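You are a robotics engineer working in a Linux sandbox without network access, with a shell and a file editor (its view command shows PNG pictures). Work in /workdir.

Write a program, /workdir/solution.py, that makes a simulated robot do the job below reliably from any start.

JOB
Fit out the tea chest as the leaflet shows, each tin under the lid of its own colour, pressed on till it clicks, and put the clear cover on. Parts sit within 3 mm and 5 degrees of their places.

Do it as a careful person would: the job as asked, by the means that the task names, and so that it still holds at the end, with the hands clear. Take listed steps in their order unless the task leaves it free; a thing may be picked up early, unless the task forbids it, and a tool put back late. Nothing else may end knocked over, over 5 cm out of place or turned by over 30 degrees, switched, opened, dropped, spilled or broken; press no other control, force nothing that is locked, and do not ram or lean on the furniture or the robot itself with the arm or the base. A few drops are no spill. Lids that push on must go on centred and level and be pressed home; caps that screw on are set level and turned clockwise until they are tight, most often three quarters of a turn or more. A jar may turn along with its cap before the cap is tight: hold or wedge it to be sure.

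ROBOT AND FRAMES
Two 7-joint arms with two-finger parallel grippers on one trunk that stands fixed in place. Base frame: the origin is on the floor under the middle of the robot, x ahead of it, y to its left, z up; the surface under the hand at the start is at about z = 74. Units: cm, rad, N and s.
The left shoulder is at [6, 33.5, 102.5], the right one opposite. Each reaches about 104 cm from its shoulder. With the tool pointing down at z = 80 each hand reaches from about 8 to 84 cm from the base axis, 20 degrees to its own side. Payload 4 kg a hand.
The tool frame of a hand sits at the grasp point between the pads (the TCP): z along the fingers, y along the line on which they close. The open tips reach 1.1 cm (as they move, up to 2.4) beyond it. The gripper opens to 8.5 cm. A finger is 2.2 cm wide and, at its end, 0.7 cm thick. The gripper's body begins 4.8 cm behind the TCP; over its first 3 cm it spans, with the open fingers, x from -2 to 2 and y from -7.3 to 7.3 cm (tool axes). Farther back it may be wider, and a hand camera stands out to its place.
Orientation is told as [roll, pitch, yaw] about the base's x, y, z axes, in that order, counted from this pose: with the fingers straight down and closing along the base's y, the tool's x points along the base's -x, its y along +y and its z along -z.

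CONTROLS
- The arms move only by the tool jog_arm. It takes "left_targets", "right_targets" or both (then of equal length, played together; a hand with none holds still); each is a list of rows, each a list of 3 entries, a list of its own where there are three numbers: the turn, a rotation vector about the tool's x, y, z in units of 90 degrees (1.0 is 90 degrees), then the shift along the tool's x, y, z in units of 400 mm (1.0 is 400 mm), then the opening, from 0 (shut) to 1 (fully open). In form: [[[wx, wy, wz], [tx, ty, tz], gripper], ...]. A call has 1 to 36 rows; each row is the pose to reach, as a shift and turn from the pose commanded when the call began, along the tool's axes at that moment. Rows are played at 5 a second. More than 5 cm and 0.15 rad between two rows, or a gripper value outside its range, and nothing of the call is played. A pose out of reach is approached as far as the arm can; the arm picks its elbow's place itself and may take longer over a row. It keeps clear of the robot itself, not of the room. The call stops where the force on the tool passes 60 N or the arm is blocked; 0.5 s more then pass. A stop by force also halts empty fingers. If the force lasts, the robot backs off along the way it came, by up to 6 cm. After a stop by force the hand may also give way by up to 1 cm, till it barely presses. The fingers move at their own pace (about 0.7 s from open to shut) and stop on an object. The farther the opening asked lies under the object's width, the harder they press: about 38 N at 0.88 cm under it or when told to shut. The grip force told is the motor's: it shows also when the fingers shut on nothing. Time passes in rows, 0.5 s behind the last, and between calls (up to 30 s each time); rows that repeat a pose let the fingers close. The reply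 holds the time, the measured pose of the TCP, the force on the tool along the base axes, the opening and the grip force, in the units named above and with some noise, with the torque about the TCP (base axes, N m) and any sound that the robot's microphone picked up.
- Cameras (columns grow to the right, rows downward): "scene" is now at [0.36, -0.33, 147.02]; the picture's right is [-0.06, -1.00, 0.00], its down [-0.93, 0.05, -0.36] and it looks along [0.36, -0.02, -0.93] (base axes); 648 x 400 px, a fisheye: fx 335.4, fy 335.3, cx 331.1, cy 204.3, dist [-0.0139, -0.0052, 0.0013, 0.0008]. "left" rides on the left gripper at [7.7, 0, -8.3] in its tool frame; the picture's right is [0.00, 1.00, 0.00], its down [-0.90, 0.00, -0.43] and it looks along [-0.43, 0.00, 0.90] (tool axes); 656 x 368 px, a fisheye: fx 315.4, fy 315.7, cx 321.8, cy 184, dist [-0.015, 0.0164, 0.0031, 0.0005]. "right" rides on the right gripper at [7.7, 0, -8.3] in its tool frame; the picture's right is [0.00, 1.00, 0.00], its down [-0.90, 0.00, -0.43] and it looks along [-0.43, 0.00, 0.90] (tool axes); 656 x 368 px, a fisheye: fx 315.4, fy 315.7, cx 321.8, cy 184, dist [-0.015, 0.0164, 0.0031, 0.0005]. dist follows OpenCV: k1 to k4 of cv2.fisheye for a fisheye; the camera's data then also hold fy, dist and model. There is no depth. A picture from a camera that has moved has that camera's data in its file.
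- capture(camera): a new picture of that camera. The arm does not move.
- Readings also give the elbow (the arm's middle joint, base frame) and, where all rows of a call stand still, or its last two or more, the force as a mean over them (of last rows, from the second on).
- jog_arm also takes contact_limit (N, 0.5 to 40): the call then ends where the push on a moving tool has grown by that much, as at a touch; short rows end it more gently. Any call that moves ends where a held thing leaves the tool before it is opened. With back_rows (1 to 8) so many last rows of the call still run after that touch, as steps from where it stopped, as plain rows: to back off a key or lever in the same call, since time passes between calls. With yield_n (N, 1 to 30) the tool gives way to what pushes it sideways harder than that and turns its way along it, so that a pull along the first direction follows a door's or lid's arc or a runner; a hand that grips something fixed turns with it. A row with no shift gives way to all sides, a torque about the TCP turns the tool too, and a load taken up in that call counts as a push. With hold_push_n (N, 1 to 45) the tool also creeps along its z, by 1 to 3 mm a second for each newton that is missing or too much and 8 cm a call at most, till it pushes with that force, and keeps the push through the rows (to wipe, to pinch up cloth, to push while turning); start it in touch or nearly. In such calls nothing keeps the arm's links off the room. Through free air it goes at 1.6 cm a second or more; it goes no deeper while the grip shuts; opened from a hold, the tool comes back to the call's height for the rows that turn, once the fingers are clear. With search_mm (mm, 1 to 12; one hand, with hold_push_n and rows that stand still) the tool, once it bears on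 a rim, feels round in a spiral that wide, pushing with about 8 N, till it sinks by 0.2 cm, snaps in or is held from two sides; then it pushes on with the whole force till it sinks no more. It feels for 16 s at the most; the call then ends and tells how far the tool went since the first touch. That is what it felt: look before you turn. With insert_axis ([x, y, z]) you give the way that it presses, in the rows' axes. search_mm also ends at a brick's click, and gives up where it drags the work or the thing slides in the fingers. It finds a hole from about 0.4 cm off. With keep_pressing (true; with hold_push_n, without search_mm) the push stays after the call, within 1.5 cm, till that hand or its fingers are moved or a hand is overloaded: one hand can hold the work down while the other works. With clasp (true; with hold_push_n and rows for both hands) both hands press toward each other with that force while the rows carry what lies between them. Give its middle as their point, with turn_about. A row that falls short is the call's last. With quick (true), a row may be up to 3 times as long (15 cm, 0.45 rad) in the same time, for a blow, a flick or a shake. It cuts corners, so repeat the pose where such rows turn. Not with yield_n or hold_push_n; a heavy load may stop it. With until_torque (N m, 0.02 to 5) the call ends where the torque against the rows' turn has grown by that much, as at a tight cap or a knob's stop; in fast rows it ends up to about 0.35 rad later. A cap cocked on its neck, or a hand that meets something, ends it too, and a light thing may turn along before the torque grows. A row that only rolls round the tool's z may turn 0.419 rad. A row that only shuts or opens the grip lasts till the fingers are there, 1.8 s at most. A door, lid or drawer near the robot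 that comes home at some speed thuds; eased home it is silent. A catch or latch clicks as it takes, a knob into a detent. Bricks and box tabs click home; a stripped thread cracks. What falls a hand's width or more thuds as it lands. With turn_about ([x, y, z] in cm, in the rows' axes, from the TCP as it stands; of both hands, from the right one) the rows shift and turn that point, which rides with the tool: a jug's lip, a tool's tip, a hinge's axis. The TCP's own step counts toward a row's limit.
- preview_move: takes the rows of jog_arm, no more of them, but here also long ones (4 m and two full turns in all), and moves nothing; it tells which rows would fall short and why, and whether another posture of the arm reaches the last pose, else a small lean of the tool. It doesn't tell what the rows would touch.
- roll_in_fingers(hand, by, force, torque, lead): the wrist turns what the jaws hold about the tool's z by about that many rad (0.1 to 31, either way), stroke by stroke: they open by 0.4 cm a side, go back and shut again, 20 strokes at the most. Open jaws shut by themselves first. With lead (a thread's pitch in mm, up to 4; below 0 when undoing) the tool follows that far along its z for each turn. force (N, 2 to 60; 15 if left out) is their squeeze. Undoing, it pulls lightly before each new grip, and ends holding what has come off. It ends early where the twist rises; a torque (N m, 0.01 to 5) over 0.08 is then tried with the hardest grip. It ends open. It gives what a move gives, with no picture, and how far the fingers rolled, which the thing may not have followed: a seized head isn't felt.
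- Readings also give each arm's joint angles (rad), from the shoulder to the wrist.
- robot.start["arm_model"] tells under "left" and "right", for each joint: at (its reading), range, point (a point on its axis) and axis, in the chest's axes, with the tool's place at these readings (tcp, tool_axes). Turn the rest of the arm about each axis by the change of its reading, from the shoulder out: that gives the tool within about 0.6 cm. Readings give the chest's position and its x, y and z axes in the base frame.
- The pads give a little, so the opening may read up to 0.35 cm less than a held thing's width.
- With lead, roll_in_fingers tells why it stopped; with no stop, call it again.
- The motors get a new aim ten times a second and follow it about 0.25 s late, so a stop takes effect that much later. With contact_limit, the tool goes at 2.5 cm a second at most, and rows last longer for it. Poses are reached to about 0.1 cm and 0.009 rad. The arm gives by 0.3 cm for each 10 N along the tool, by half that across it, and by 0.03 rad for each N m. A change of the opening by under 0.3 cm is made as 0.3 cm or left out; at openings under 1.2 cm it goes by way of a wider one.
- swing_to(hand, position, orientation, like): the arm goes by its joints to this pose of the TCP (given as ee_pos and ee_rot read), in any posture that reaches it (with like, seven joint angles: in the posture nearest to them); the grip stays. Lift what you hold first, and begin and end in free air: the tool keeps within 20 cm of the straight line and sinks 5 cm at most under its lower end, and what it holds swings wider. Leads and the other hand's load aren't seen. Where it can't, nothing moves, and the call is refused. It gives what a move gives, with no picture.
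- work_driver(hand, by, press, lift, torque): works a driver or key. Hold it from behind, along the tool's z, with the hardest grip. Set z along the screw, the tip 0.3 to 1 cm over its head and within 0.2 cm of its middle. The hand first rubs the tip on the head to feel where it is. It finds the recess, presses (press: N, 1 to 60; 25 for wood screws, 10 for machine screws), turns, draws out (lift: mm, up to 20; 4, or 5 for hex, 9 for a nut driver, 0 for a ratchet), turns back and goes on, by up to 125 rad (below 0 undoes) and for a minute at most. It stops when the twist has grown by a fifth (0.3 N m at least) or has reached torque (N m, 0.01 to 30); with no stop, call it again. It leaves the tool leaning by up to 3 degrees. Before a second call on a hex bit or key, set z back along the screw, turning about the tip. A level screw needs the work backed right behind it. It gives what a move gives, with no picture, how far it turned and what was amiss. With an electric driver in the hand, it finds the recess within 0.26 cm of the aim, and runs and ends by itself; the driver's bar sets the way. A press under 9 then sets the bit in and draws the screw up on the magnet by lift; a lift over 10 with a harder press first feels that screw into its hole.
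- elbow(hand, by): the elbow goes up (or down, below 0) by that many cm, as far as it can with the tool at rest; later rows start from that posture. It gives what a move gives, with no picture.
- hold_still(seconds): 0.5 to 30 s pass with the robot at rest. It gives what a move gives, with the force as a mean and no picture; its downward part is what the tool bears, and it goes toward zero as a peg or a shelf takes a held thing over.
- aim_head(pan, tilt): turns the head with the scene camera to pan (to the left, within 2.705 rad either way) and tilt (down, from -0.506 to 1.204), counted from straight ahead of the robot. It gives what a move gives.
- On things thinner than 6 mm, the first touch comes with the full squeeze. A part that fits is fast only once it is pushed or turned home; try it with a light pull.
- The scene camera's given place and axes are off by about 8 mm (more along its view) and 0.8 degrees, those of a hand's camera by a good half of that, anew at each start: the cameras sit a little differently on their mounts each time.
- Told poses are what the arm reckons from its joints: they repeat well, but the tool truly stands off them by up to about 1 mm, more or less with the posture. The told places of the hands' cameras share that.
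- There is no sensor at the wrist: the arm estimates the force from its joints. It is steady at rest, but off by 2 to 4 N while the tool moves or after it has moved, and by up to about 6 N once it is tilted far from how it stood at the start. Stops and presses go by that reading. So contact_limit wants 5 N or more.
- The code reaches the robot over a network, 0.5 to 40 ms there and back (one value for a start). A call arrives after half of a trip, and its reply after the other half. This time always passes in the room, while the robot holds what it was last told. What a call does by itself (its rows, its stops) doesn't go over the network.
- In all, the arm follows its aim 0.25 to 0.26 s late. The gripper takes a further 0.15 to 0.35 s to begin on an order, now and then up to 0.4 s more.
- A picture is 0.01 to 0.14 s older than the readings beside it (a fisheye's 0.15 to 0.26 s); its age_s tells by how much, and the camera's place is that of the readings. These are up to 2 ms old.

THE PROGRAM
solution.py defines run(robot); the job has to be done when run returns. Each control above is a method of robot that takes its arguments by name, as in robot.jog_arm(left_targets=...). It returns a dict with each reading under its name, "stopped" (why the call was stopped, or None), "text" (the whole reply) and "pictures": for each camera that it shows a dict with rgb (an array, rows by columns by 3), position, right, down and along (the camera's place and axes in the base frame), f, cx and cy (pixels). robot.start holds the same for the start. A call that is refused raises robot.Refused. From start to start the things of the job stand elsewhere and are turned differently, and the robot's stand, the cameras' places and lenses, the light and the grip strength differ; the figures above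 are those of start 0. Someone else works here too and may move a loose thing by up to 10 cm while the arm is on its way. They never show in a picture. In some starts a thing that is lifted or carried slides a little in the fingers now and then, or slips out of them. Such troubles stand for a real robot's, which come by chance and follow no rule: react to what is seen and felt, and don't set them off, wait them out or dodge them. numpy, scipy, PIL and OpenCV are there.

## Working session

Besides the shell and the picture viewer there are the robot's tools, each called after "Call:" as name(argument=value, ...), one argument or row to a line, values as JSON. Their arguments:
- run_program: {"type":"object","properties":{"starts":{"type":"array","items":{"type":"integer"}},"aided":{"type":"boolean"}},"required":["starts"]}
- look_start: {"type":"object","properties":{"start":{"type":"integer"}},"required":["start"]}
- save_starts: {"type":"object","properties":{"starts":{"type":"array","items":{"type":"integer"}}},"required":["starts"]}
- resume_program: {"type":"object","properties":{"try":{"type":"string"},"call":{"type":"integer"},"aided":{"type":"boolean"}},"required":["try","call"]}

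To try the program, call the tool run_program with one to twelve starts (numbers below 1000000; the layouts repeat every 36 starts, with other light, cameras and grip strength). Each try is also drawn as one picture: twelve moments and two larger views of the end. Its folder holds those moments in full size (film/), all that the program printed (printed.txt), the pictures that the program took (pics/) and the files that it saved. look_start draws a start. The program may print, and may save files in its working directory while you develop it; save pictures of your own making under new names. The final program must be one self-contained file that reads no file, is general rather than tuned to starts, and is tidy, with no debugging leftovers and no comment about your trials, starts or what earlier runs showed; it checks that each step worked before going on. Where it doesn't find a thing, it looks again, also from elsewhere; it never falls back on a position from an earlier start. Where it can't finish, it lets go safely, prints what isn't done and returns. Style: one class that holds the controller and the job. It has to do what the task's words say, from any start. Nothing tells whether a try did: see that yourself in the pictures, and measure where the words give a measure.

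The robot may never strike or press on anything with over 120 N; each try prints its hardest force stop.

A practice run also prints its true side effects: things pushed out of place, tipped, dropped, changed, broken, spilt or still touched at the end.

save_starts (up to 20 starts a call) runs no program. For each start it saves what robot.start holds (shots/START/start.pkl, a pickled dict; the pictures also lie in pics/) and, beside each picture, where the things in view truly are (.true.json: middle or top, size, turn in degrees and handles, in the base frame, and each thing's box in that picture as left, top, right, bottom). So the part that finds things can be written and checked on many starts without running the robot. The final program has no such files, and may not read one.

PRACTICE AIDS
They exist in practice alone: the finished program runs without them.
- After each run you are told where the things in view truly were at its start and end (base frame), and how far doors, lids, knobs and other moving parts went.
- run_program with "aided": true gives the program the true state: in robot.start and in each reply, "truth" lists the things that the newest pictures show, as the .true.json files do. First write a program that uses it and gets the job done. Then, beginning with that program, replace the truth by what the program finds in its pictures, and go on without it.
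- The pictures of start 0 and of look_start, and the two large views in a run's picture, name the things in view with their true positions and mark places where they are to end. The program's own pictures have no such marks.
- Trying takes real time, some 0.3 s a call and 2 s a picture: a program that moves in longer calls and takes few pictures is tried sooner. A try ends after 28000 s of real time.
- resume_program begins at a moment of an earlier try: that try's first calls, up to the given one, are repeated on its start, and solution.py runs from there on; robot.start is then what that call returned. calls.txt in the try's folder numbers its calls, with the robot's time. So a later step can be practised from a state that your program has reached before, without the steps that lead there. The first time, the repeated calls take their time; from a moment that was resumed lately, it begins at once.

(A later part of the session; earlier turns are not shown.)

```bash
cd /workdir; sed -n 620,1080p dev/job.py
```

```text
                    rows.append([*point, *along, *normal, kind])
        return rows

    @staticmethod
    def round_edges(eye, x, radius, z, back, front):
        """The same for a circle."""
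        rows = []
        for angle in np.arange(48) * PI / 24:
            out = np.array([np.cos(angle), np.sin(angle), 0])
            point = np.array([x, 0, z]) + out * radius
            facing = (eye - point) @ out / norm(eye - point)
            kind = back if back == front or facing < 0.02 else front if facing > 0.12 else None
            if kind is not None:
                rows.append([*point, -out[1], out[0], 0, *out, kind])
        return rows

    def outline(self, kind, eye):
        """The edges of a thing that can be measured from this eye, in the thing's frame."""
        box, circle = self.box_edges, self.round_edges
        if kind == "chest":
            rows = (box(eye, 0, *BASE_HALF, 0, None, REDNESS)
                    + box(eye, 0, *BASE_HALF, LEDGE, REDNESS, BRIGHTNESS)
                    + box(eye, 0, *LIP_HALF, RIM, REDNESS, BRIGHTNESS)
                    + box(eye, 0, *INSIDE_HALF, RIM, ANY, BRIGHTNESS, True))
            rows = [r for r in rows if r[9] != REDNESS or r[2] == 0 or not self.hidden(
                np.array(r[:3]) + 0.08 * np.array(r[6:9]), [2 * np.array(r[:3]) - eye],
                [(np.eye(4), [(0, 0, *BASE_HALF, 0, 0, LEDGE)])])[0]]
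            for x, divider in zip(SLOTS, self.dividers):
                if divider.stage == "done" and self.dividers[-1].stage != "done":
                    rows += [r for r in box(eye, x, 0.25, 5.8, FLOOR + 3.4, BRIGHTNESS, BRIGHTNESS)
                             if r[4] and abs(r[1]) > 0.7]
        elif kind in HALF_LENGTH:
            half = HALF_LENGTH[kind]
            sides = box(eye, 0, half, 0.25, 3.4, BRIGHTNESS, BRIGHTNESS)
            ends = box(eye, 0, 0.99 * half, 0.25, 3.4, ANY, None) + box(eye, 0, half, 0.25, 0, None, HUE)
            rows = [r for r in sides if r[3] and abs(r[0]) > 0.7] + [r for r in ends if r[4]]
        elif kind == "tin":
            rows = circle(eye, 0, 2.29, 5.17, DARKNESS, DARKNESS)
        elif kind == "lid":
            rows = circle(eye, 0, 2.75, 1.3, ANY, BRIGHTNESS) + circle(eye, 0, 2.75, 0, None, ANY)
        elif kind == "scoop":
            rows = box(eye, -1.4, 3.6, 0.58, 1.55, ANY, None) + box(eye, -1.4, 3.6, 0.58, 0.05, None, ANY)
            rows = [r for r in rows if r[0] < 1.8] + circle(eye, 3.55, 1.26, 2.2, DARKNESS, DARKNESS)
        else:
            rows = box(eye, 0, 2.97, 0.67, 5.95, REDNESS, None) + box(eye, 0, 2.97, 0.67, 4.55, None, REDNESS)
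        return np.array(rows, float).reshape(-1, 10)

    def trace(self, view, edges, pose, camera, reach):
        """Where the picture shows each edge, up to `reach` pixels to the side of its model."""
        at = self.project(view, self.apply(pose, edges[:, :3]), camera)
        along = self.project(view, self.apply(pose, edges[:, :3] + 0.1 * edges[:, 3:6]), camera) - at
        outward = self.project(view, self.apply(pose, edges[:, :3] + 0.1 * edges[:, 6:9]), camera) - at
        along /= norm(along, axis=1, keepdims=True)
        across = along[:, ::-1] * (-1, 1)
        across *= np.sign((across * outward).sum(1, keepdims=True))
        steps = np.arange(-reach - 2, reach + 2.1, 0.5)
        strip = (at[:, None, None] + steps[:, None, None] * across[:, None, None]
                 + np.arange(-1.5, 2)[:, None] * along[:, None, None])
        profile = self.sample(view.rgb, strip).mean(2)
        profile /= profile.mean((1, 2), keepdims=True) + 10
        slope = gaussian_filter1d(profile, 1.4, axis=1, order=1)
        shade = profile[:, :len(steps) // 3].mean(1, keepdims=True)
        shade /= norm(shade, axis=2, keepdims=True) + 1e-6
        signals = np.array([slope[..., 1] - slope[..., 0], -slope.mean(2), slope.mean(2),
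                            norm(np.cross(slope, shade), axis=2), norm(slope, axis=2) / 1.5])
        rows = np.arange(len(edges))
        signal = signals[edges[:, 9].astype(int), rows]
        peak = (signal * (1 - 0.4 * (steps / reach) ** 2))[:, 4:-4].argmax(1) + 4
        around = peak[:, None] + (-1, 0, 1)
        peak = np.take_along_axis(around, np.take_along_axis(signal, around, 1).argmax(1)[:, None], 1)[:, 0]
        before, top, after = (signal[rows, peak + k] for k in (-1, 0, 1))
        offset = steps[peak] + 0.25 * (before - after) / np.minimum(before - 2 * top + after, -1e-9)
        found = (top > 0.01) & (top >= before) & (top >= after)
        return at + across * np.where(found, offset, 0)[:, None], across, found

    def fit(self, views, thing, pose, slack, reaches, pivot=None, mount_slack=0.0):
        """Move the thing's model onto its edges in the views.

        `slack` is how far the pose may be off along and about the x, y, z of `pivot`, a frame on
        the thing (shifts, then yaw, pitch, roll). With `mount_slack` the camera's seat is fitted too.
        Gives the pose, the least share of confirmed edges in any view or direction, and the camera's shift.
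        """
        pivot = np.eye(4) if pivot is None else pivot
        slack = np.r_[slack, mount_slack * np.array([1, 1, 1, 0.02, 0.02, 0.02])]
        free = np.flatnonzero(slack)
        x = np.zeros(len(free))
        others = [(t.pose, self.opaque(t)) for t in self.known(thing)]

        def unpack(values):
            change = np.zeros(12)
            change[free] = values * slack[free]
            return pose @ pivot @ self.frame(*change[:6]) @ inv(pivot), self.frame(*change[6:])

        def misses(values):
            moved, shift = unpack(values)
            return [((self.project(view, self.apply(moved, points), view.pose @ shift) - at) * across).sum(1)
                    for view, points, at, across, _ in traces]

        sights = []
        for view in views:
            eye = view.pose[:3, 3]
            edges = self.outline(thing.kind, self.apply(inv(pose), eye))
            points = self.apply(pose, edges[:, :3] + 0.05 * edges[:, 6:9] + 0.04 * UP)
            beside = self.apply(pose, edges[:, :3] + 0.25 * edges[:, 6:9] + 0.04 * UP)
            seen = self.inside(view, self.project(view, points), 6)
            seen &= ~self.hidden(eye, points, others + view.fingers + [(pose, self.opaque(thing))])
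            seen &= ~self.hidden(eye, beside, others + view.fingers)
            crosswise = np.abs(edges[:, 3]) < 0.7
            if thing is self.chest and (seen & crosswise).sum() < 10:
                seen &= ~crosswise
            if seen.sum() >= 8:
                sights.append((view, edges[seen]))
        if len(sights) <= len(views) / 2:
            return pose, 0.0, np.eye(4)
        for reach in reaches:
            moved, shift = unpack(x)
            traces = []
            for view, edges in sights:
                at, across, found = self.trace(view, edges, moved, view.pose @ shift, reach)
                traces.append((view, edges[found, :3], at[found], across[found], found))
            for _ in range(4):
                miss = np.concatenate(misses(x))
                slopes = np.column_stack([(np.concatenate(misses(x + 1e-3 * e)) - miss) / 1e-3
                                          for e in np.eye(len(x))])
                weight = 1 / (1 + (4 * miss / reach) ** 2)
                x -= np.linalg.solve(slopes.T @ (slopes * weight[:, None]) + np.eye(len(x)),
                                     slopes.T @ (weight * miss) + x)
        for miss, (*_, found) in zip(misses(x), traces):
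            found[found] = np.abs(miss) < 0.6 * reaches[-1]
        confirmed = np.concatenate([found for *_, found in traces])
        lengthwise = np.abs(np.concatenate([edges[:, 3] for _, edges in sights])) > 0.7
        shares = [found.mean() for *_, found in traces]
        shares += [confirmed[group].mean() for group in (lengthwise, ~lengthwise) if group.sum() > 3]
        moved, shift = unpack(x)
        return moved, min(shares), shift

    def fit_level(self, views, thing, pose, reaches=(9, 6, 4, 2.5, 2), rise=0.0):
        """Fit a thing that stands level, at a height that is known within `rise`."""
        slack = (1, 1, rise, 0 if thing.kind in ROUND else 0.1, 0, 0)
        pose = self.fit(views, thing, pose, slack, reaches[:-2])[0]
        return self.fit(views, thing, pose, slack, reaches[-2:])[:2]

    # ---------------------------------------------------------------- moving

    def tool(self, hand):
        roll, pitch, yaw = self.state[hand + "_ee_rot"]
        return self.frame(*self.state[hand + "_ee_pos"], yaw, pitch, roll) @ TOOL_DOWN

    @staticmethod
    def stance(pose):
        """A tool's x, y, z, its yaw, and its swing from straight down about the base's x and y."""
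        turn = Rotation.from_matrix((pose @ TOOL_DOWN)[:3, :3])
        yaw = 2 * np.arctan2(*turn.as_quat()[2:])
        return np.r_[pose[:3, 3], yaw, (turn * Rotation.from_rotvec(-yaw * UP)).as_rotvec()[:2]]

    def posed(self, stance):
        pose = self.frame(*stance[:4]) @ TOOL_DOWN
        pose[:3, :3] = Rotation.from_rotvec([*stance[4:], 0]).as_matrix() @ pose[:3, :3]
        return pose

    def yaw(self, pose):
        return self.stance(pose)[3]

    @staticmethod
    def to_wrist(hand, pose):
        """From the shoulder to the wrist, with the tool at this pose."""
        return pose[..., :3, 3] - WRIST_LENGTH * pose[..., :3, 2] - SHOULDER * (1, SIDE[hand], 1)

    @staticmethod
    def bearing(hand, point):
        """The direction in which a point lies from the shoulder."""
        return np.arctan2(point[1] - SHOULDER[1] * SIDE[hand], point[0] - SHOULDER[0])

    def forearm(self, hand, pose):
        """The direction of the forearm, with the tool at this pose and the elbow up."""
        arm = self.to_wrist(hand, pose)
        length = norm(arm)
        fold = np.arccos(np.clip((length ** 2 + FOREARM ** 2 - UPPER_ARM ** 2) / (2 * length * FOREARM), -1, 1))
        rise = np.arcsin(arm[2] / length) - fold
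        return np.r_[np.cos(rise) * arm[:2] / norm(arm[:2]), np.sin(rise)]

    def twist(self, hand, pose):
        """The tool's turn on the wrist; the last joint ends near 0 and near a full turn."""
        hinge = np.cross(self.forearm(hand, pose), pose[:3, 2])
        return np.arctan2(-hinge @ pose[:3, 0], hinge @ pose[:3, 1]) % (2 * PI)

    @staticmethod
    def nearest(height):
        """How near over the shoulder the wrist may come, before the arm folds up or the upper arm stands upright."""
        below_elbow = np.clip(UPPER_ARM * np.sin(STEEPEST) - height, 0, FOREARM)
        return max(np.sqrt(max(REACH_MIN ** 2 - height ** 2, 0)),
                   UPPER_ARM * np.cos(STEEPEST) + np.sqrt(FOREARM ** 2 - below_elbow ** 2))

    def strain(self, hand, pose):
        """0 for a pose that is easy to reach, and about 1 for each cm that it is out of reach."""
        arm = self.to_wrist(hand, pose)
        forearm = self.forearm(hand, pose)
        bend = np.arccos(forearm @ pose[:3, 2])
        level = np.cross(UP, forearm) / norm(forearm[:2])
        folded = np.cross(forearm, pose[:3, 2]) @ level + abs(pose[:3, 2] @ level)
        return (max(0, norm(arm) - REACH_MAX) + max(0, self.nearest(arm[2]) - norm(arm[:2]))
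                + 10 * (max(0, bend - 1.95) + max(0, 0.25 - min(bend, folded)))
                + 10 * max(0, abs(self.twist(hand, pose) - PI) - (PI - 0.4)))

    def jog(self, hand, poses, **options):
        """Play these poses; gives whether the hand got to the last one unhindered."""
        poses = list(poses)
        while poses:
            back, rows = inv(self.tool(hand)), []
            while poses and len(rows) < 36:
                step = back @ poses[0]
                turn = Rotation.from_matrix(step[:3, :3]).as_rotvec()
                if rows and norm(turn) > 2.9:
                    break
                rows.append([(turn / (PI / 2)).tolist(), (step[:3, 3] / 40).tolist(),
                             float(np.clip(self.opening[hand] / 8.5, 0, 1))])
                aim = poses.pop(0)
            self.state = self.robot.jog_arm(**{hand + "_targets": rows}, **options)
            self.clicked |= bool(re.search("^heard.*(snap|click)", self.state["text"], re.MULTILINE))
            miss = inv(aim) @ self.tool(hand)
            if self.state["stopped"] or norm(miss[:3, 3]) > 1.0 or np.trace(miss[:3, :3]) < 2.997:
                return False
        return True

    def line(self, start, end, step, turn=0.0):
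        """Poses at most `step` apart on the straight way between two, with a yaw of about `turn`."""
        a, b = self.stance(start), self.stance(end)
        b[3] += 2 * PI * np.round((a[3] + turn - b[3]) / (2 * PI))
        count = int(np.ceil(max(norm((b - a)[:3]) / step, (abs((b - a)[3]) + norm((b - a)[4:])) / 0.14, 1)))
        return [self.posed(a + (b - a) * k / count) for k in range(1, count + 1)]

    def move(self, hand, pose, step=2.0, rest=0, **options):
        return self.jog(hand, self.line(self.tool(hand), pose, step) + [pose] * rest, **options)

    def bulk(self, hand):
        """Outer points of the hand and of what it holds, in the tool's frame."""
        points, part = self.hand_points(self.opening[hand]), self.held[hand]
        if part:
            points = np.r_[points, self.apply(part.grip, self.skin(SOLIDS[part.kind], 1.5)[:, :3])]
        return points

    def leaflet_room(self, points):
        """How far the nearest of the points is from the leaflet or from the wall behind it."""
        wall = 17 - self.apply(inv(self.leaflet.pose), points)[..., 1]
        return np.minimum(self.clearance(points, [(self.leaflet.pose, SOLIDS["leaflet"])]), wall).min(-1)

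    def off_leaflet(self, pose, points):
        """The pose, drawn back as far as it takes to keep these points of the tool off the leaflet."""
        while self.leaflet.pose is not None and self.leaflet_room(self.apply(pose, points)) < 2.2:
            pose = self.frame(x=-1) @ pose
        return pose

    def within_reach(self, hand, pose):
        """The pose, shifted level to or from the shoulder as far as the arm's reach asks."""
        arm = self.to_wrist(hand, pose)
        flat = norm(arm[:2])
        least, most = self.nearest(arm[2]), np.sqrt(max((REACH_MAX + 0.8) ** 2 - arm[2] ** 2, 1))
        return self.frame(*(arm[:2] / flat * (np.clip(flat, least, most) - flat))) @ pose

    def travel(self, hand, goal, rest=3):
        """Go to a pose over the top of all things and round the leaflet, turning as the wrist allows."""
        def aloft(pose):
            lift = max(0, CLEAR - self.apply(pose, bulk)[:, 2].min())
            return self.within_reach(hand, self.raised(pose, lift))

        bulk, start = self.bulk(hand), self.tool(hand)
        up, over = aloft(start), aloft(goal)
        arms = [self.to_wrist(hand, p) for p in (up, over)]
        wanted = (self.twist(hand, over) - PI + SIDE[hand] * self.state[hand + "_joint angles"][6]
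                  + np.arctan2(arms[1][1], arms[1][0]) - np.arctan2(arms[0][1], arms[0][0]))
        way = self.line(up, over, 3.5, wanted)
        if len(way) > 1:
            way = [self.off_leaflet(aloft(pose), bulk) for pose in [up, *way]]
        poses = []
        for pose in [up, *way, over, goal]:
            last = poses[-1] if poses else start
            if np.abs(pose - last).max() > 1e-3:
                poses += self.line(last, pose, 2.0 if pose is up or pose is goal else 3.6)
        return self.jog(hand, poses + [goal] * rest)

    def set_opening(self, hand, width):
        self.opening[hand] = width
        self.jog(hand, [self.tool(hand)] * 2)

    def contorted(self, hand):
        """Whether the shoulder or the wrist has turned over, so that its joints will soon be at their ends."""
        joints = self.state[hand + "_joint angles"]
        return joints[1] < 0 or abs(joints[4]) > 1.7

    def park(self, hand):
        """Take a hand to its own side, out of the other's way and the head's view, with the elbow up."""
        goal = self.frame(41, 51 * SIDE[hand], 97, PI) @ TOOL_DOWN
        arrived = norm(self.tool(hand)[:3, 3] - goal[:3, 3]) < 1 or self.travel(hand, goal)
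        if not arrived or self.contorted(hand):
            self.move(hand, self.within_reach(hand, self.raised(self.tool(hand), 6)))
            self.state = self.robot.swing_to(hand=hand, position=goal[:3, 3].tolist(),
                                             orientation=[0, 0, PI], like=ELBOW_UP)

    def take_over(self, hand):
        """Make a hand ready to work, with the other one out of its way."""
        self.park("left" if hand == "right" else "right")
        if self.contorted(hand):
            self.park(hand)

    def viewpoint(self, hand, target, yaw, distance, pitch=0.3):
        """A pose in reach from which the hand's camera looks at the target."""
        mount, bulk = self.mount[hand], self.bulk(hand)
        options = []
        for more in (0, 0.15, -0.15, -0.3, 0.3, -0.45):
            for roll in (0, 0.15, -0.15, 0.3, -0.3):
                pose = self.frame(yaw=yaw, pitch=pitch + more, roll=roll) @ TOOL_DOWN
                pose[:3, 3] = target - pose[:3, :3] @ (mount[:3, 3] + distance * mount[:3, 2])
                cramped = max(0, 2.5 - self.leaflet_room(self.apply(pose, bulk)))
                options.append((0.3 * (self.strain(hand, pose) + cramped) + abs(more) + 1.5 * abs(roll), pose))
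        return self.off_leaflet(self.within_reach(hand, min(options, key=lambda o: o[0])[1]), bulk)

    def look_at(self, hand, thing, distance, aside=0.0):
        """A picture of a thing from above, taken with the wrist turned about as it is."""
        self.opening[hand] = self.opening[hand] if self.held[hand] else 8.5
        yaw = self.yaw(self.tool(hand))
        top = self.apply(thing.pose, min(max(solid[6] for solid in SOLIDS[thing.kind]), 6) * UP)
        target = self.apply(self.frame(*top, yaw), (0, aside, 0))
        self.travel(hand, self.viewpoint(hand, target, yaw, distance))
        return self.past_load(self.look(hand))

    def survey(self, hand, point, distance, aside=0):
        """Pictures of a place from four sides; with `aside` it lies off the pictures' middle."""
        self.take_over(hand)
        self.opening[hand] = 8.5
        bearing = self.bearing(hand, point)
        views = []
        for twist in (0.8, 2.35, 3.9, 5.45)[::1 if self.twist(hand, self.tool(hand)) < PI else -1]:
            target = self.apply(self.frame(*point, bearing + twist), (0, aside * np.sin(2 * twist), 0))
            self.travel(hand, self.viewpoint(hand, target, bearing + twist, distance, 0))
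            views.append(self.look(hand))
        return views

    # ---------------------------------------------------------------- taking stock

    def head_views(self):
        """Pictures of the whole table, with the hands out of the way and the head turned anew for each."""
        for hand in SIDE:
            self.park(hand)
        for pan, tilt in ((0, 1.0), (0.3, 0.9), (-0.3, 0.9), (0, 1.2)):
            self.robot.aim_head(pan=pan, tilt=tilt)
            self.state = self.robot.hold_still(seconds=0.5)
            yield self.look("scene")

    def overview(self, things):
        """Find things with the head's camera, looking again in other ways for those it misses."""
        for view in self.head_views():
            missing = []
            for thing in things:
                pose, score = self.search(view, thing)
                if score > 0.55:
                    self.note(thing, pose)
                else:
                    missing.append(thing)
            things = missing
            if not things:
                break
        return things

    def note(self, thing, pose):
        """Record a thing's pose, with those of the parts that it carries."""
        if thing is self.chest and thing.pose is not None:
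            if pose[:3, 0] @ thing.pose[:3, 0] < 0:
                pose = pose @ self.frame(yaw=PI)
            for part in self.parts:
                if part.stage in ("placed", "done"):
                    part.pose = pose @ inv(thing.pose) @ part.pose
        if thing is self.rack:
            for divider, y in zip(self.dividers, RACK_ROWS):
                if divider.racked:
                    divider.pose = pose @ self.frame(0, y, RACK_FLOOR)
        if thing is self.leaflet:
            self.table = self.apply(pose, TABLE_FROM_LEAFLET)
        thing.pose = pose

    def calibrate(self, hand):
        """Measure the chest, and how the camera sits on the hand, from four sides."""
        for _ in range(3):
            middle = self.apply(self.chest.pose, 3 * UP)
            views = self.survey(hand, middle, 23, 6)
            pose, score = self.search(views[-1], self.chest, middle)
            pose = self.fit_level(views[-1:], self.chest, pose, (12, 9, 6, 4, 3))[0]
            for reaches in ((16, 12, 8, 5), (4, 2.5, 2)):
                pose, share, shift = self.fit(views, self.chest, pose, (1, 1, 0, 0.1, 0, 0), reaches,
                                              mount_slack=0.5)
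                for view in views:
                    view.pose = view.pose @ shift
            if share > 0.6:
                self.mount[hand] = inv(views[0].tool) @ views[0].pose
                self.chest.pose = max((pose, pose @ self.frame(yaw=PI)),
                                      key=lambda p: self.gap_contrast(views, self.chest, p))
                return
            self.overview([self.chest])
        raise RuntimeError("the chest could not be measured")

    def locate(self, view, part):
        """Measure a part that stands about where it was last seen; gives whether it was found."""
        pose, score = part.pose, 1.0
        if part.racked:
            row = self.frame(0, RACK_ROWS[[d is part for d in self.dividers].index(True)], RACK_FLOOR)
            pose, score = self.search(view, self.rack, self.rack.pose[:3, 3])
            pose = pose @ row if score > 0.5 else part.pose
        elif part.kind not in HALF_LENGTH:
            pose, score = self.search(view, part, part.pose[:3, 3])
        if score < 0.5 and not part.racked:
            return False
        pose, share = self.fit_level([view], part, pose, (14, 9, 6, 4, 2.5, 2))
        if share > SEEN and part.racked:
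            self.note(self.rack, pose @ inv(row))
        elif share > SEEN:
            part.pose = pose
        return share > SEEN

    def locate_neighbours(self, view, part):
        for other in self.known(part):
            if other.kind in ROUND and other.stage == "ready" and norm((other.pose - part.pose)[:3, 3]) < 20:
                self.locate(view, other)

    def find(self, hand, thing):
        """Look for an upright thing from higher up; gives whether it was found."""
        view = self.look_at(hand, thing, 28, 9 * (thing.kind == "tin"))
        pose, score = self.search(view, thing, thing.pose[:3, 3], 16)
        if thing is self.chest:
            pose, score = max((self.fit_level([view], thing, guess, (12, 9, 6, 4, 3, 2))
                               for guess in (thing.pose, pose)), key=lambda fit: fit[1])
        if score > 0.6:
            self.note(thing, pose)
        return score > 0.6

    def find_anywhere(self, hand, thing):
        """Look for a thing with the hand's camera, and else with the head's; gives whether the hand's saw it."""
        close = self.find(hand, thing)
        if not close and self.overview([thing]):
            raise RuntimeError(f"the {thing.name} is not to be found")
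        return close

    def find_fallen(self, part):
        """Find a part however it lies: round the place where it was lost, or else anywhere on the table."""
        near = self.apply(part.pose, self.middle(part))
        for attempt in range(5):
            views = self.survey("left" if near[1] > 0 else "right", near, 24)
            self.locate_neighbours(views[attempt % 4], part)
            pose, quality = self.search_fallen(views, part, near)
            seen = quality > 0.3
            if not seen:
                pose, quality = self.search_fallen(list(self.head_views()), part)
            last, near = near, self.apply(pose, self.middle(part))
            part.pose = self.settled(views, part, pose) if seen else pose
            if seen and norm(near - last) < 9:
                return
        raise RuntimeError(f"the {part.name} is not to be found")

    # ---------------------------------------------------------------- planning a grasp

    def grasps(self, part):
        """Ways to hold a part: the tool's pose in the part's frame, and the width between the pads.
```

```bash
cd /workdir; sed -n 1080,1440p dev/job.py
```

```text
        A grasp that is not `direct` only serves to set the part down at a handier place.
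        """
        kind = part.kind
        for x, z, yaw, awkward in GRASPS[kind]:
            width = 6.0 if abs(np.sin(yaw)) > 0.5 else WIDTH[kind]
            for lean in (0, 0.1, -0.1, 0.2, -0.2, 0.3, -0.3, 0.4, -0.4, 0.5, -0.5, 0.6, 0.7):
                lift = 0 if kind in HALF_LENGTH else 1.1 * abs(np.sin(lean))
                pose = self.frame(x, 0, z + lift, yaw, lean) @ self.frame(z=self.tip(width)) @ TOOL_DOWN
                direct = abs(lean) < 0.55 and (kind != "scoop" or -0.55 < lean * np.cos(yaw) < 0.15)
                cost = (25 if kind in HALF_LENGTH else 4) * abs(lean) + 4 * (not direct) + awkward
                yield SimpleNamespace(pose=pose, width=width, upright=True, direct=direct, cost=cost)

    def homes(self, part):
        """The poses that a part may have in the chest, in the chest's frame."""
        if part.kind == "scoop":
            return [part.home @ self.frame(5, pitch=SCOOP_TILT) @ self.frame(-5)]
        turns = {"short": (0, PI), "cover": (0, PI), "long": (0,)}.get(part.kind, PI / 4 + np.arange(4) * PI / 2)
        return [part.home @ self.frame(yaw=turn) for turn in turns]

    def reach_cost(self, hand, pose, lift):
        return 5 * max(self.strain(hand, pose), self.strain(hand, self.raised(pose, lift)))

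    def plan(self, part):
        """The best hand and grasp for taking the part from where it is to where it belongs."""
        turns = CIRCLE if part.kind in ROUND else [0]
        tilts = {"short": 0.03, "long": 0.03, "scoop": 0.1}.get(part.kind, 0) * np.arange(-3, 4)
        tilts = np.unique(tilts)
        scenery = self.scenery(part)
        options = []
        for grasp in self.grasps(part):
            opening = grasp.width + GAP[part.kind]
            points = np.r_[self.hand_points(opening), self.hand_points(grasp.width)]
            tips = self.apply(grasp.pose, self.tip(grasp.width) * UP)
            picks = [part.pose @ self.frame(*tips + abs(tilt) * UP, turn, 0, tilt) @ self.frame(*-tips) @ grasp.pose
                     for turn in turns for tilt in tilts]
            room = self.clearance(np.array([self.apply(p, points) for p in picks]), scenery).min(1)
            extras = 6 * np.maximum(0, 1.2 - room) + 30 * np.abs(np.tile(tilts, len(turns)))
            for hand in SIDE:
                places = [self.chest.pose @ home @ grasp.pose for home in self.homes(part)]
                twists = np.array([self.twist(hand, p) for p in places])
                costs = [self.reach_cost(hand, p, 5) * grasp.direct for p in places] + 0.15 * np.abs(twists - PI)
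                now = self.twist(hand, self.tool(hand))
                for pick, extra in zip(picks, extras):
                    twist = self.twist(hand, pick)
                    total = (grasp.cost + extra + self.reach_cost(hand, pick, 4) + 0.1 * abs(twist - now)
                             + self.misses(part, pick)
                             + 0.01 * norm(self.to_wrist(hand, pick)) + min(costs + 0.15 * np.abs(twists - twist)))
                    options.append(SimpleNamespace(cost=total, hand=hand, pick=pick, grasp=grasp, opening=opening))
        return min(options, key=lambda option: option.cost)

    # ---------------------------------------------------------------- picking up

    def holds(self, hand):
        """Whether the fingers still have their part; one that is gone is taken to lie below them."""
        part = self.held[hand]
        if part and abs(self.state[hand + "_width"] - part.grasp.width + 0.03) > 0.38:
            x, y = (self.tool(hand) @ part.grip)[:2, 3]
            part.pose, part.stage, self.held[hand] = self.frame(x, y, TABLE), "astray", None
            home = self.chest.pose @ part.home
            if norm(home[:2, 3] - (x, y)) < {"scoop": 5, "short": 1, "long": 1}.get(part.kind, 0):
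                part.pose, part.stage = home, "placed"
            self.move(hand, self.within_reach(hand, self.raised(self.tool(hand), 4)))
        return self.held[hand] is not None

    def lookout(self, hand, part, pick, higher):
        """A pose over this one from which the camera sees a divider from above, other parts from the side."""
        if part.kind in HALF_LENGTH:
            return self.viewpoint(hand, self.apply(part.pose, 3.4 * UP), self.yaw(pick), 21 + higher)
        away = self.frame(yaw=self.yaw(pick))[:3, 0]
        offset = (pick[:3, :3] @ CAMERA_PLACE) @ away
        pose = self.frame(*away * min(0, -7 - offset)) @ self.raised(pick, 6.5 + higher)
        return self.off_leaflet(self.within_reach(hand, pose), self.bulk(hand))

    def approach(self, part):
        """Bring a hand over the part and measure it; gives the plan to take it, or None."""
        plan = self.plan(part)
        for attempt in range(5):
            hand, expected = plan.hand, part.pose
            self.take_over(hand)
            self.opening[hand] = 8.5
            self.travel(hand, self.lookout(hand, part, plan.pick, 1.5 * attempt))
            view = self.look(hand)
            found = self.locate(view, part)
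            if found:
                self.locate_neighbours(view, part)
            elif part.racked:
                self.find_anywhere(hand, self.rack)
            elif part.kind in HALF_LENGTH or not self.find(hand, part):
                break
            plan = self.plan(part)
            if found and plan.hand == hand and norm((part.pose - expected)[:3, 3]) < 3.5:
                return plan
        part.stage, part.racked = "astray", False
        return None

    def grab(self, part, plan, start=None):
        """Come to a part from `start`, or from above, and shut the fingers; gives whether it is held."""
        hand, grasp = plan.hand, plan.grasp
        self.opening[hand] = plan.opening
        if start is None:
            top = part.pose[2, 3] + max(solid[6] for solid in SOLIDS[part.kind])
            start = self.raised(plan.pick, top + 1.2 - self.apply(plan.pick, self.bulk(hand))[:, 2].min())
        part.missed.append(plan.pick)
        if not self.travel(hand, start, rest=2):
            return False
        self.move(hand, plan.pick, step=0.5, contact_limit=10)
        if norm((self.tool(hand) - plan.pick)[:3, 3]) < 0.35:
            self.set_opening(hand, max(0, grasp.width - 1.0))
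            width = self.state[hand + "_width"]
            if abs(width - grasp.width) < 0.4:
                part.grip = inv(grasp.pose)
                part.grip[[0, 2], 3] = (inv(self.tool(hand)) @ part.pose)[[0, 2], 3]
                part.grasp, part.hand, part.pose = grasp, hand, None
                part.racked, part.doubt, part.missed = False, None, []
                self.held[hand] = part
                return True
            self.set_opening(hand, max(plan.opening, width + 0.6))
        self.move(hand, start)
        return False

    def pick(self, part, plan, start=None):
        """Take the part and lift it; gives whether it came along. If not, it is sought where it was."""
        before = part.pose, part.stage
        if self.grab(part, plan, start):
            self.move(plan.hand, self.within_reach(plan.hand, self.raised(self.tool(plan.hand), 2.0)), step=0.7)
        if not self.holds(plan.hand):
            part.pose, part.stage = before
        return self.held[plan.hand] is not None

    def release(self, hand, pose):
        """Let go of the part at this pose, and draw the fingers up and away."""
        part, self.held[hand] = self.held[hand], None
        part.pose = pose
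        self.set_opening(hand, part.grasp.width + (0.4 if part.kind == "scoop" else 1.0))
        self.move(hand, self.within_reach(hand, self.raised(self.tool(hand), 3.5)), step=1.2)

    def unhandiness(self, points, hands):
        """How far each point is out of easy reach of the nearest of these hands, or near the table's edge."""
        reach = np.min([norm(points[..., :2] - SHOULDER[:2] * (1, SIDE[hand]), axis=-1) for hand in hands], 0)
        brink = np.maximum(0, np.abs(points - self.table)[..., :2] - TABLE_HALF + 12).sum(-1)
        return 0.4 * np.maximum(0, np.abs(reach - 50) - 14) + brink

    def free_place(self, hand, part, attitude, tried):
        """A pose on the bare table, away from those tried, where the hand can set the part down in this attitude."""
        spots = np.insert(self.spots(2.5), 2, TABLE, axis=1)
        points = self.apply(attitude, self.skin(SOLIDS[part.kind], 0.7)[:, :3])
        scenery = self.scenery(part) + [(pose, SOLIDS[part.kind]) for pose in tried]
        bulk = np.r_[self.bulk(hand), self.hand_points(part.grasp.width + 2)]
        room = self.clearance(spots + 0.3 * UP, scenery) - norm(points[:, :2], axis=1).max()
        costs = (np.maximum(0, 6 - room) + 3 * self.unhandiness(spots, [hand])
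                 + 0.05 * norm(spots - self.chest.pose[:3, 3], axis=1))
        now = self.twist(hand, self.tool(hand))
        options = []
        for k, yaw in itertools.product(np.argsort(costs)[:12], CIRCLE):
            pose = self.frame(*spots[k] - points[:, 2].min() * UP, yaw) @ attitude
            tool = self.holding(part, pose)
            cramped = max(0, 2.5 - self.clearance(self.apply(tool, bulk), scenery).min())
            twist = self.twist(hand, tool)
            options.append((costs[k] + 5 * cramped + self.reach_cost(hand, tool, 5)
                            + 0.15 * abs(twist - now) + 0.2 * abs(twist - PI), pose))
        return min(options, key=lambda option: option[0])[1]

    def put_down(self, hand):
        """Set the held part down on the table, upright if the grip allows that."""
        part, attitude, tried = self.held[hand], np.eye(4), []
        if not part.grasp.upright:
            attitude[:3, :3] = (TOOL_DOWN @ part.grip)[:3, :3]
        while self.holds(hand):
            pose = self.free_place(hand, part, attitude, tried)
            tried.append(pose)
            self.travel(hand, self.holding(part, pose, 4.5))
            if self.holds(hand):
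                self.move(hand, self.holding(part, pose, -1.0), step=0.4, contact_limit=12)
            if self.holds(hand) and (self.height_over(part, pose) < 1.5 or len(tried) > 3):
                self.release(hand, pose)

    # ---------------------------------------------------------------- setting a fallen part up again

    def pinches(self, part):
        """Ways to hold a part from any side, each with how much it is to be avoided."""
        x, _, half, thick, _, low, high = SOLIDS[part.kind][0]
        if part.kind in ROUND:
            heights, width = ((1.3, 2.6, 4.3), 5.05) if part.kind == "tin" else ((0.65,), 5.5)
            high = SOLIDS[part.kind][-1][6]
            groups = [([self.frame(z=z, yaw=yaw) for z in heights for yaw in CIRCLE], width, 0)]
            xs, short_of_axis = [0], 2.2
        else:
            xs, z, short_of_axis = x + np.linspace(-1, 1, 7) * (half - 1.2), (low + high) / 2, 0
            heights = (z - 0.8, z + 0.8) if part.kind in HALF_LENGTH else (z,)
            groups = [([self.frame(x, 0, z, yaw) for x in xs for z in heights for yaw in (0, PI)], 2 * thick, 0)]
        if part is not self.cover:
            groups.append(([self.frame(x, 0, (low + high) / 2, roll=s * PI / 2) for x in xs for s in (-1, 1)],
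                           high - low, short_of_axis))
        leans = [self.frame(pitch=lean) for lean in CIRCLE]
        for (lines, width, back), bite in itertools.product(groups, (0.15, 0.4, 0.8, 1.3)):
            hand = self.hand_points(width)
            reach = self.frame(z=self.tip(width) - bite + back) @ TOOL_DOWN
            for line, lean in itertools.product(lines, leans):
                pose = line @ lean @ reach
                upright = (abs(pose[2, 1]) < 0.1 and pose[2, 2] < -0.45
                           and self.apply(pose, hand)[:, 2].min() > 0.1)
                yield SimpleNamespace(pose=pose, width=width, upright=upright, direct=False,
                                      cost=2 * (1.3 - bite) + back / 2 + 0.1 * abs(line[0, 3]))

    def room(self, tools, points, scenery):
        """For each pose of a tool, how free these points of it are, there and on the way in."""
        points = np.vstack([points - back * UP for back in (0, 2.5, 5)])
        world = np.einsum("nij,pj->npi", tools[:, :3, :3], points) + tools[:, None, :3, 3]
        return self.clearance(world, scenery).min(1), world[..., 2].min(1) - TABLE

    def surroundings(self, part):
        return [s for s in self.scenery(part) if self.clearance(part.pose[:3, 3], [s]) < 26]

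    @staticmethod
    def misses(part, pick):
        """How often about this grasp has missed the part where it lies."""
        return sum(np.abs(pick - missed).max() < 0.8 for missed in part.missed)

    def plan_fetch(self, part):
        """The best hand and pinch for lifting a part as it lies, with the plan to hand it over if need be.

        Gives None if no pinch has room and is in reach.
        """
        scenery = self.surroundings(part)
        options = []
        for width, group in itertools.groupby(self.pinches(part), lambda grasp: grasp.width):
            ways = []
            for grasp, tilt in itertools.product(group, (0, 0.25, 0.5) if width < 1.5 else (0,)):
                pick = part.pose @ grasp.pose
                if pick[2, 2] < -0.45 and tilt < abs(pick[2, 1]) + 0.15:
                    pick = self.turned(pick, (self.tip(width) - 0.3) * UP, 0, 0, np.copysign(tilt, pick[2, 1]))
                    ways.append((grasp, pick, grasp.cost + 4 * (not grasp.upright) + 6 * tilt))
            picks = np.array([way[1] for way in ways]).reshape(-1, 4, 4)
            shut, above = self.room(picks, self.hand_points(width), scenery)
            for gap in (1.2, 2.4):
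                points = self.hand_points(width + gap)
                room = np.minimum(shut, self.room(picks, points, scenery)[0])
                own = self.room(picks, points, [(part.pose, SOLIDS[part.kind])])[0]
                extras = (4 * np.maximum(0, 0.8 - room) + 30 * np.maximum(0, 0.1 - np.minimum(room, own))
                          + 60 * np.maximum(0, 0.05 - above) + 3 * (1 + picks[:, 2, 2]) + 1.5 * (gap < 2))
                options += [SimpleNamespace(cost=cost + extra, hand=hand, pick=pick, grasp=grasp,
                                            opening=width + gap, passing=None)
                            for (grasp, pick, cost), extra in zip(ways, extras) for hand in SIDE
                            if cost + extra < HOPELESS and norm(self.to_wrist(hand, pick)) < REACH_MAX + 1]
        plans = sorted(options, key=lambda plan: plan.cost)[:800]
        for plan in plans:
            plan.cost += (self.reach_cost(plan.hand, plan.pick, 5) + 3 * self.misses(part, plan.pick)
                          + 0.01 * norm(self.to_wrist(plan.hand, plan.pick)))
        tried = []
        for plan in sorted((plan for plan in plans if plan.cost < HOPELESS), key=lambda plan: plan.cost):
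            if plan.grasp.upright:
                tried.append(plan)
                break
            if len(tried) < 6 and all(np.abs(plan.pick - other.pick).max() > 0.9 for other in tried):
                plan.passing = self.plan_passing(plan.hand, part, plan.grasp)
                plan.cost += plan.passing.cost
                tried.append(plan)
        return min(tried, key=lambda plan: plan.cost, default=None)

    def sweeps(self, points, scenery):
        """For a part with these points: level shifts toward free room in easy reach, each with its cost."""
        lengths = np.arange(0, 9.1, 0.5)
        for angle in CIRCLE:
            way = np.array([np.cos(angle), np.sin(angle), 0])
            track = points + lengths[:, None, None] * way
            room = self.clearance(track, scenery)
            squeeze = np.maximum.accumulate(np.maximum(0, min(room[0].min(), 0) - room.min(1)))
            costs = (2 * np.maximum(0, 4 - room) + self.unhandiness(track, SIDE)).mean(1)
            costs += 15 * squeeze + 0.05 * lengths + 2 * np.maximum(0, 3 - lengths) - costs[0]
            yield costs.min(), way, lengths[costs.argmin()]

    def plan_shove(self, part):
        """The best hand, first pose and shift for pushing a part with the shut fingertips."""
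        scenery, own = self.surroundings(part), [(part.pose, SOLIDS[part.kind])]
        points, fingers = self.apply(part.pose, self.skin(own[0][1], 0.8)[:, :3]), self.hand_points(0)
        middle = points.mean(0)
        stances = [(hand, abs(lean), self.touching(
            self.frame(yaw=self.bearing(hand, middle), pitch=-lean) @ self.frame(yaw=twist) @ TOOL_DOWN, 0))
            for hand in SIDE for lean in (-0.35, 0, 0.35, 0.7, 1.0) for twist in (PI / 2, PI, -PI / 2)]
        options = []
        for cost, way, length in sorted(self.sweeps(points, scenery), key=lambda sweep: sweep[0])[:12]:
            across = (points - middle) @ np.cross(UP, way)
            for aside, height, back in itertools.product((0, -0.4, 0.4, -0.8, 0.8), (0.1, 0.5, 0.8), (2, 3.5)):
                lane = points[np.abs(across - aside * across.max()) < 0.9]
                level = max(lane[:, 2].min() + height * np.ptp(lane[:, 2]), TABLE + 0.15)
                lane = lane[lane[:, 2] > min(level, lane[:, 2].max() - 0.1)]
                start = self.frame(*lane[(lane @ way).argmin(), :2] - back * way[:2], level)
                shift = self.frame(*(length + back - 1) * way)
                options += [SimpleNamespace(cost=cost + 2 * abs(aside) + 2 * lean + height + 0.2 * back, hand=hand,
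                                            start=start @ pose, shift=shift) for hand, lean, pose in stances]
        best = None
        for plan in sorted(options, key=lambda option: option.cost):
            if best and plan.cost > best.cost:
                break
            plan.cost += (5 * max(self.strain(plan.hand, pose) for pose in (plan.start, plan.shift @ plan.start))
                          + 3 * self.misses(part, plan.start))
            if not best or plan.cost < best.cost:
                descent = self.apply(plan.start, fingers) + np.arange(0, 7, 1.5)[:, None, None] * UP
                track = descent[0] + np.linspace(0, 1, 9)[:, None, None] * plan.shift[:3, 3]
                room = min(self.clearance(descent, scenery + own).min(), self.clearance(track, scenery).min())
                plan.cost += 3 * max(0, 1 - room) + 20 * max(0, 0.2 - room)
                best = plan if not best or plan.cost < best.cost else best
        return best

    def shove(self, part):
        """Push a part that cannot be taken where it lies."""
        plan = self.plan_shove(part)
        hand, start = plan.hand, plan.start
        self.take_over(hand)
        self.opening[hand] = 0
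        part.missed.append(start)
        if self.travel(hand, self.raised(start, 4)) and self.move(hand, start, step=0.5, contact_limit=10):
            self.move(hand, plan.shift @ start, step=0.4, contact_limit=10)
            part.pose = self.frame(*(self.tool(hand) - start)[:3, 3] * (0.8, 0.8, 0)) @ part.pose
        self.move(hand, self.within_reach(hand, self.frame(*4 * UP - 0.2 * plan.shift[:3, 3]) @ self.tool(hand)))

    def plan_passing(self, giver, part, given):
        """How and where the other hand takes over a part that is held by the given grasp, to stand it up."""
        taker = "left" if giver == "right" else "right"
        obstacles = [(given.pose, self.hand_solids(given.width + 1) + HAND_BODY)]
        grasps = [grasp for grasp in self.pinches(part) if grasp.upright]
        width, poses = grasps[0].width, np.array([grasp.pose for grasp in grasps])
        points = np.r_[self.hand_points(width), self.skin(self.hand_solids(width + 2.4) + HAND_BODY, 3)[:, :3]]
        costs = 4 * np.maximum(0, 1.5 - self.room(poses, points, obstacles)[0]) + 3 * (1 + poses[:, 2, 2])
        costs += 10 * np.maximum(0, poses[:, :3, 2] @ given.pose[:3, 2] - 0.1) + [g.cost for g in grasps]
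        options = []
        for k in np.argsort(costs)[:16]:
            tools = {giver: given.pose, taker: poses[k]}
            apart = (tools["right"] - tools["left"])[:3, 2]
            facing = np.eye(4)
            facing[:3, :3] = Rotation.align_vectors([(0, 1, 0)], [apart])[0].as_matrix()
            hull = np.vstack([self.apply(tool, points[::4]) for tool in tools.values()])
            for x, pitch in itertools.product((44, 56), CIRCLE):
                pose = self.frame(x, 0, 0, 0, pitch) @ facing
                pose = self.raised(pose, CLEAR + 1 - self.apply(pose, hull)[:, 2].min())
                cost = costs[k] + 0.1 * (pose[2, 3] - CLEAR)
                for hand, tool in tools.items():
                    cost += (5 * self.strain(hand, pose @ tool) + 0.3 * abs(self.twist(hand, pose @ tool) - PI)
                             + 3 * max(0, (pose @ tool)[2, 2] + 0.3))
                options.append(SimpleNamespace(cost=cost, hand=taker, pick=pose @ poses[k], grasp=grasps[k],
                                               opening=width + 2.4, pose=pose))
        return min(options, key=lambda option: option.cost)

    def hand_over(self, giver, part, plan):
        """Pass the part to the other hand; gives the hand that has it afterwards."""
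        if not self.travel(giver, plan.pose @ inv(part.grip)) or not self.holds(giver):
            return giver
        part.pose, opening = self.tool(giver) @ part.grip, part.grasp.width + 1.6
        if not self.grab(part, plan, plan.pick @ self.frame(z=-9)):
            part.pose = None
            self.park(plan.hand)
            return giver
        self.held[giver] = None
        self.set_opening(giver, opening)
        self.move(giver, self.tool(giver) @ self.frame(z=-9), step=1.0)
        self.park(giver)
        return plan.hand

    def recover(self, part):
        """Find a part that may lie anyhow; unless it stands in its place, the rack or the open, stand it up."""
```

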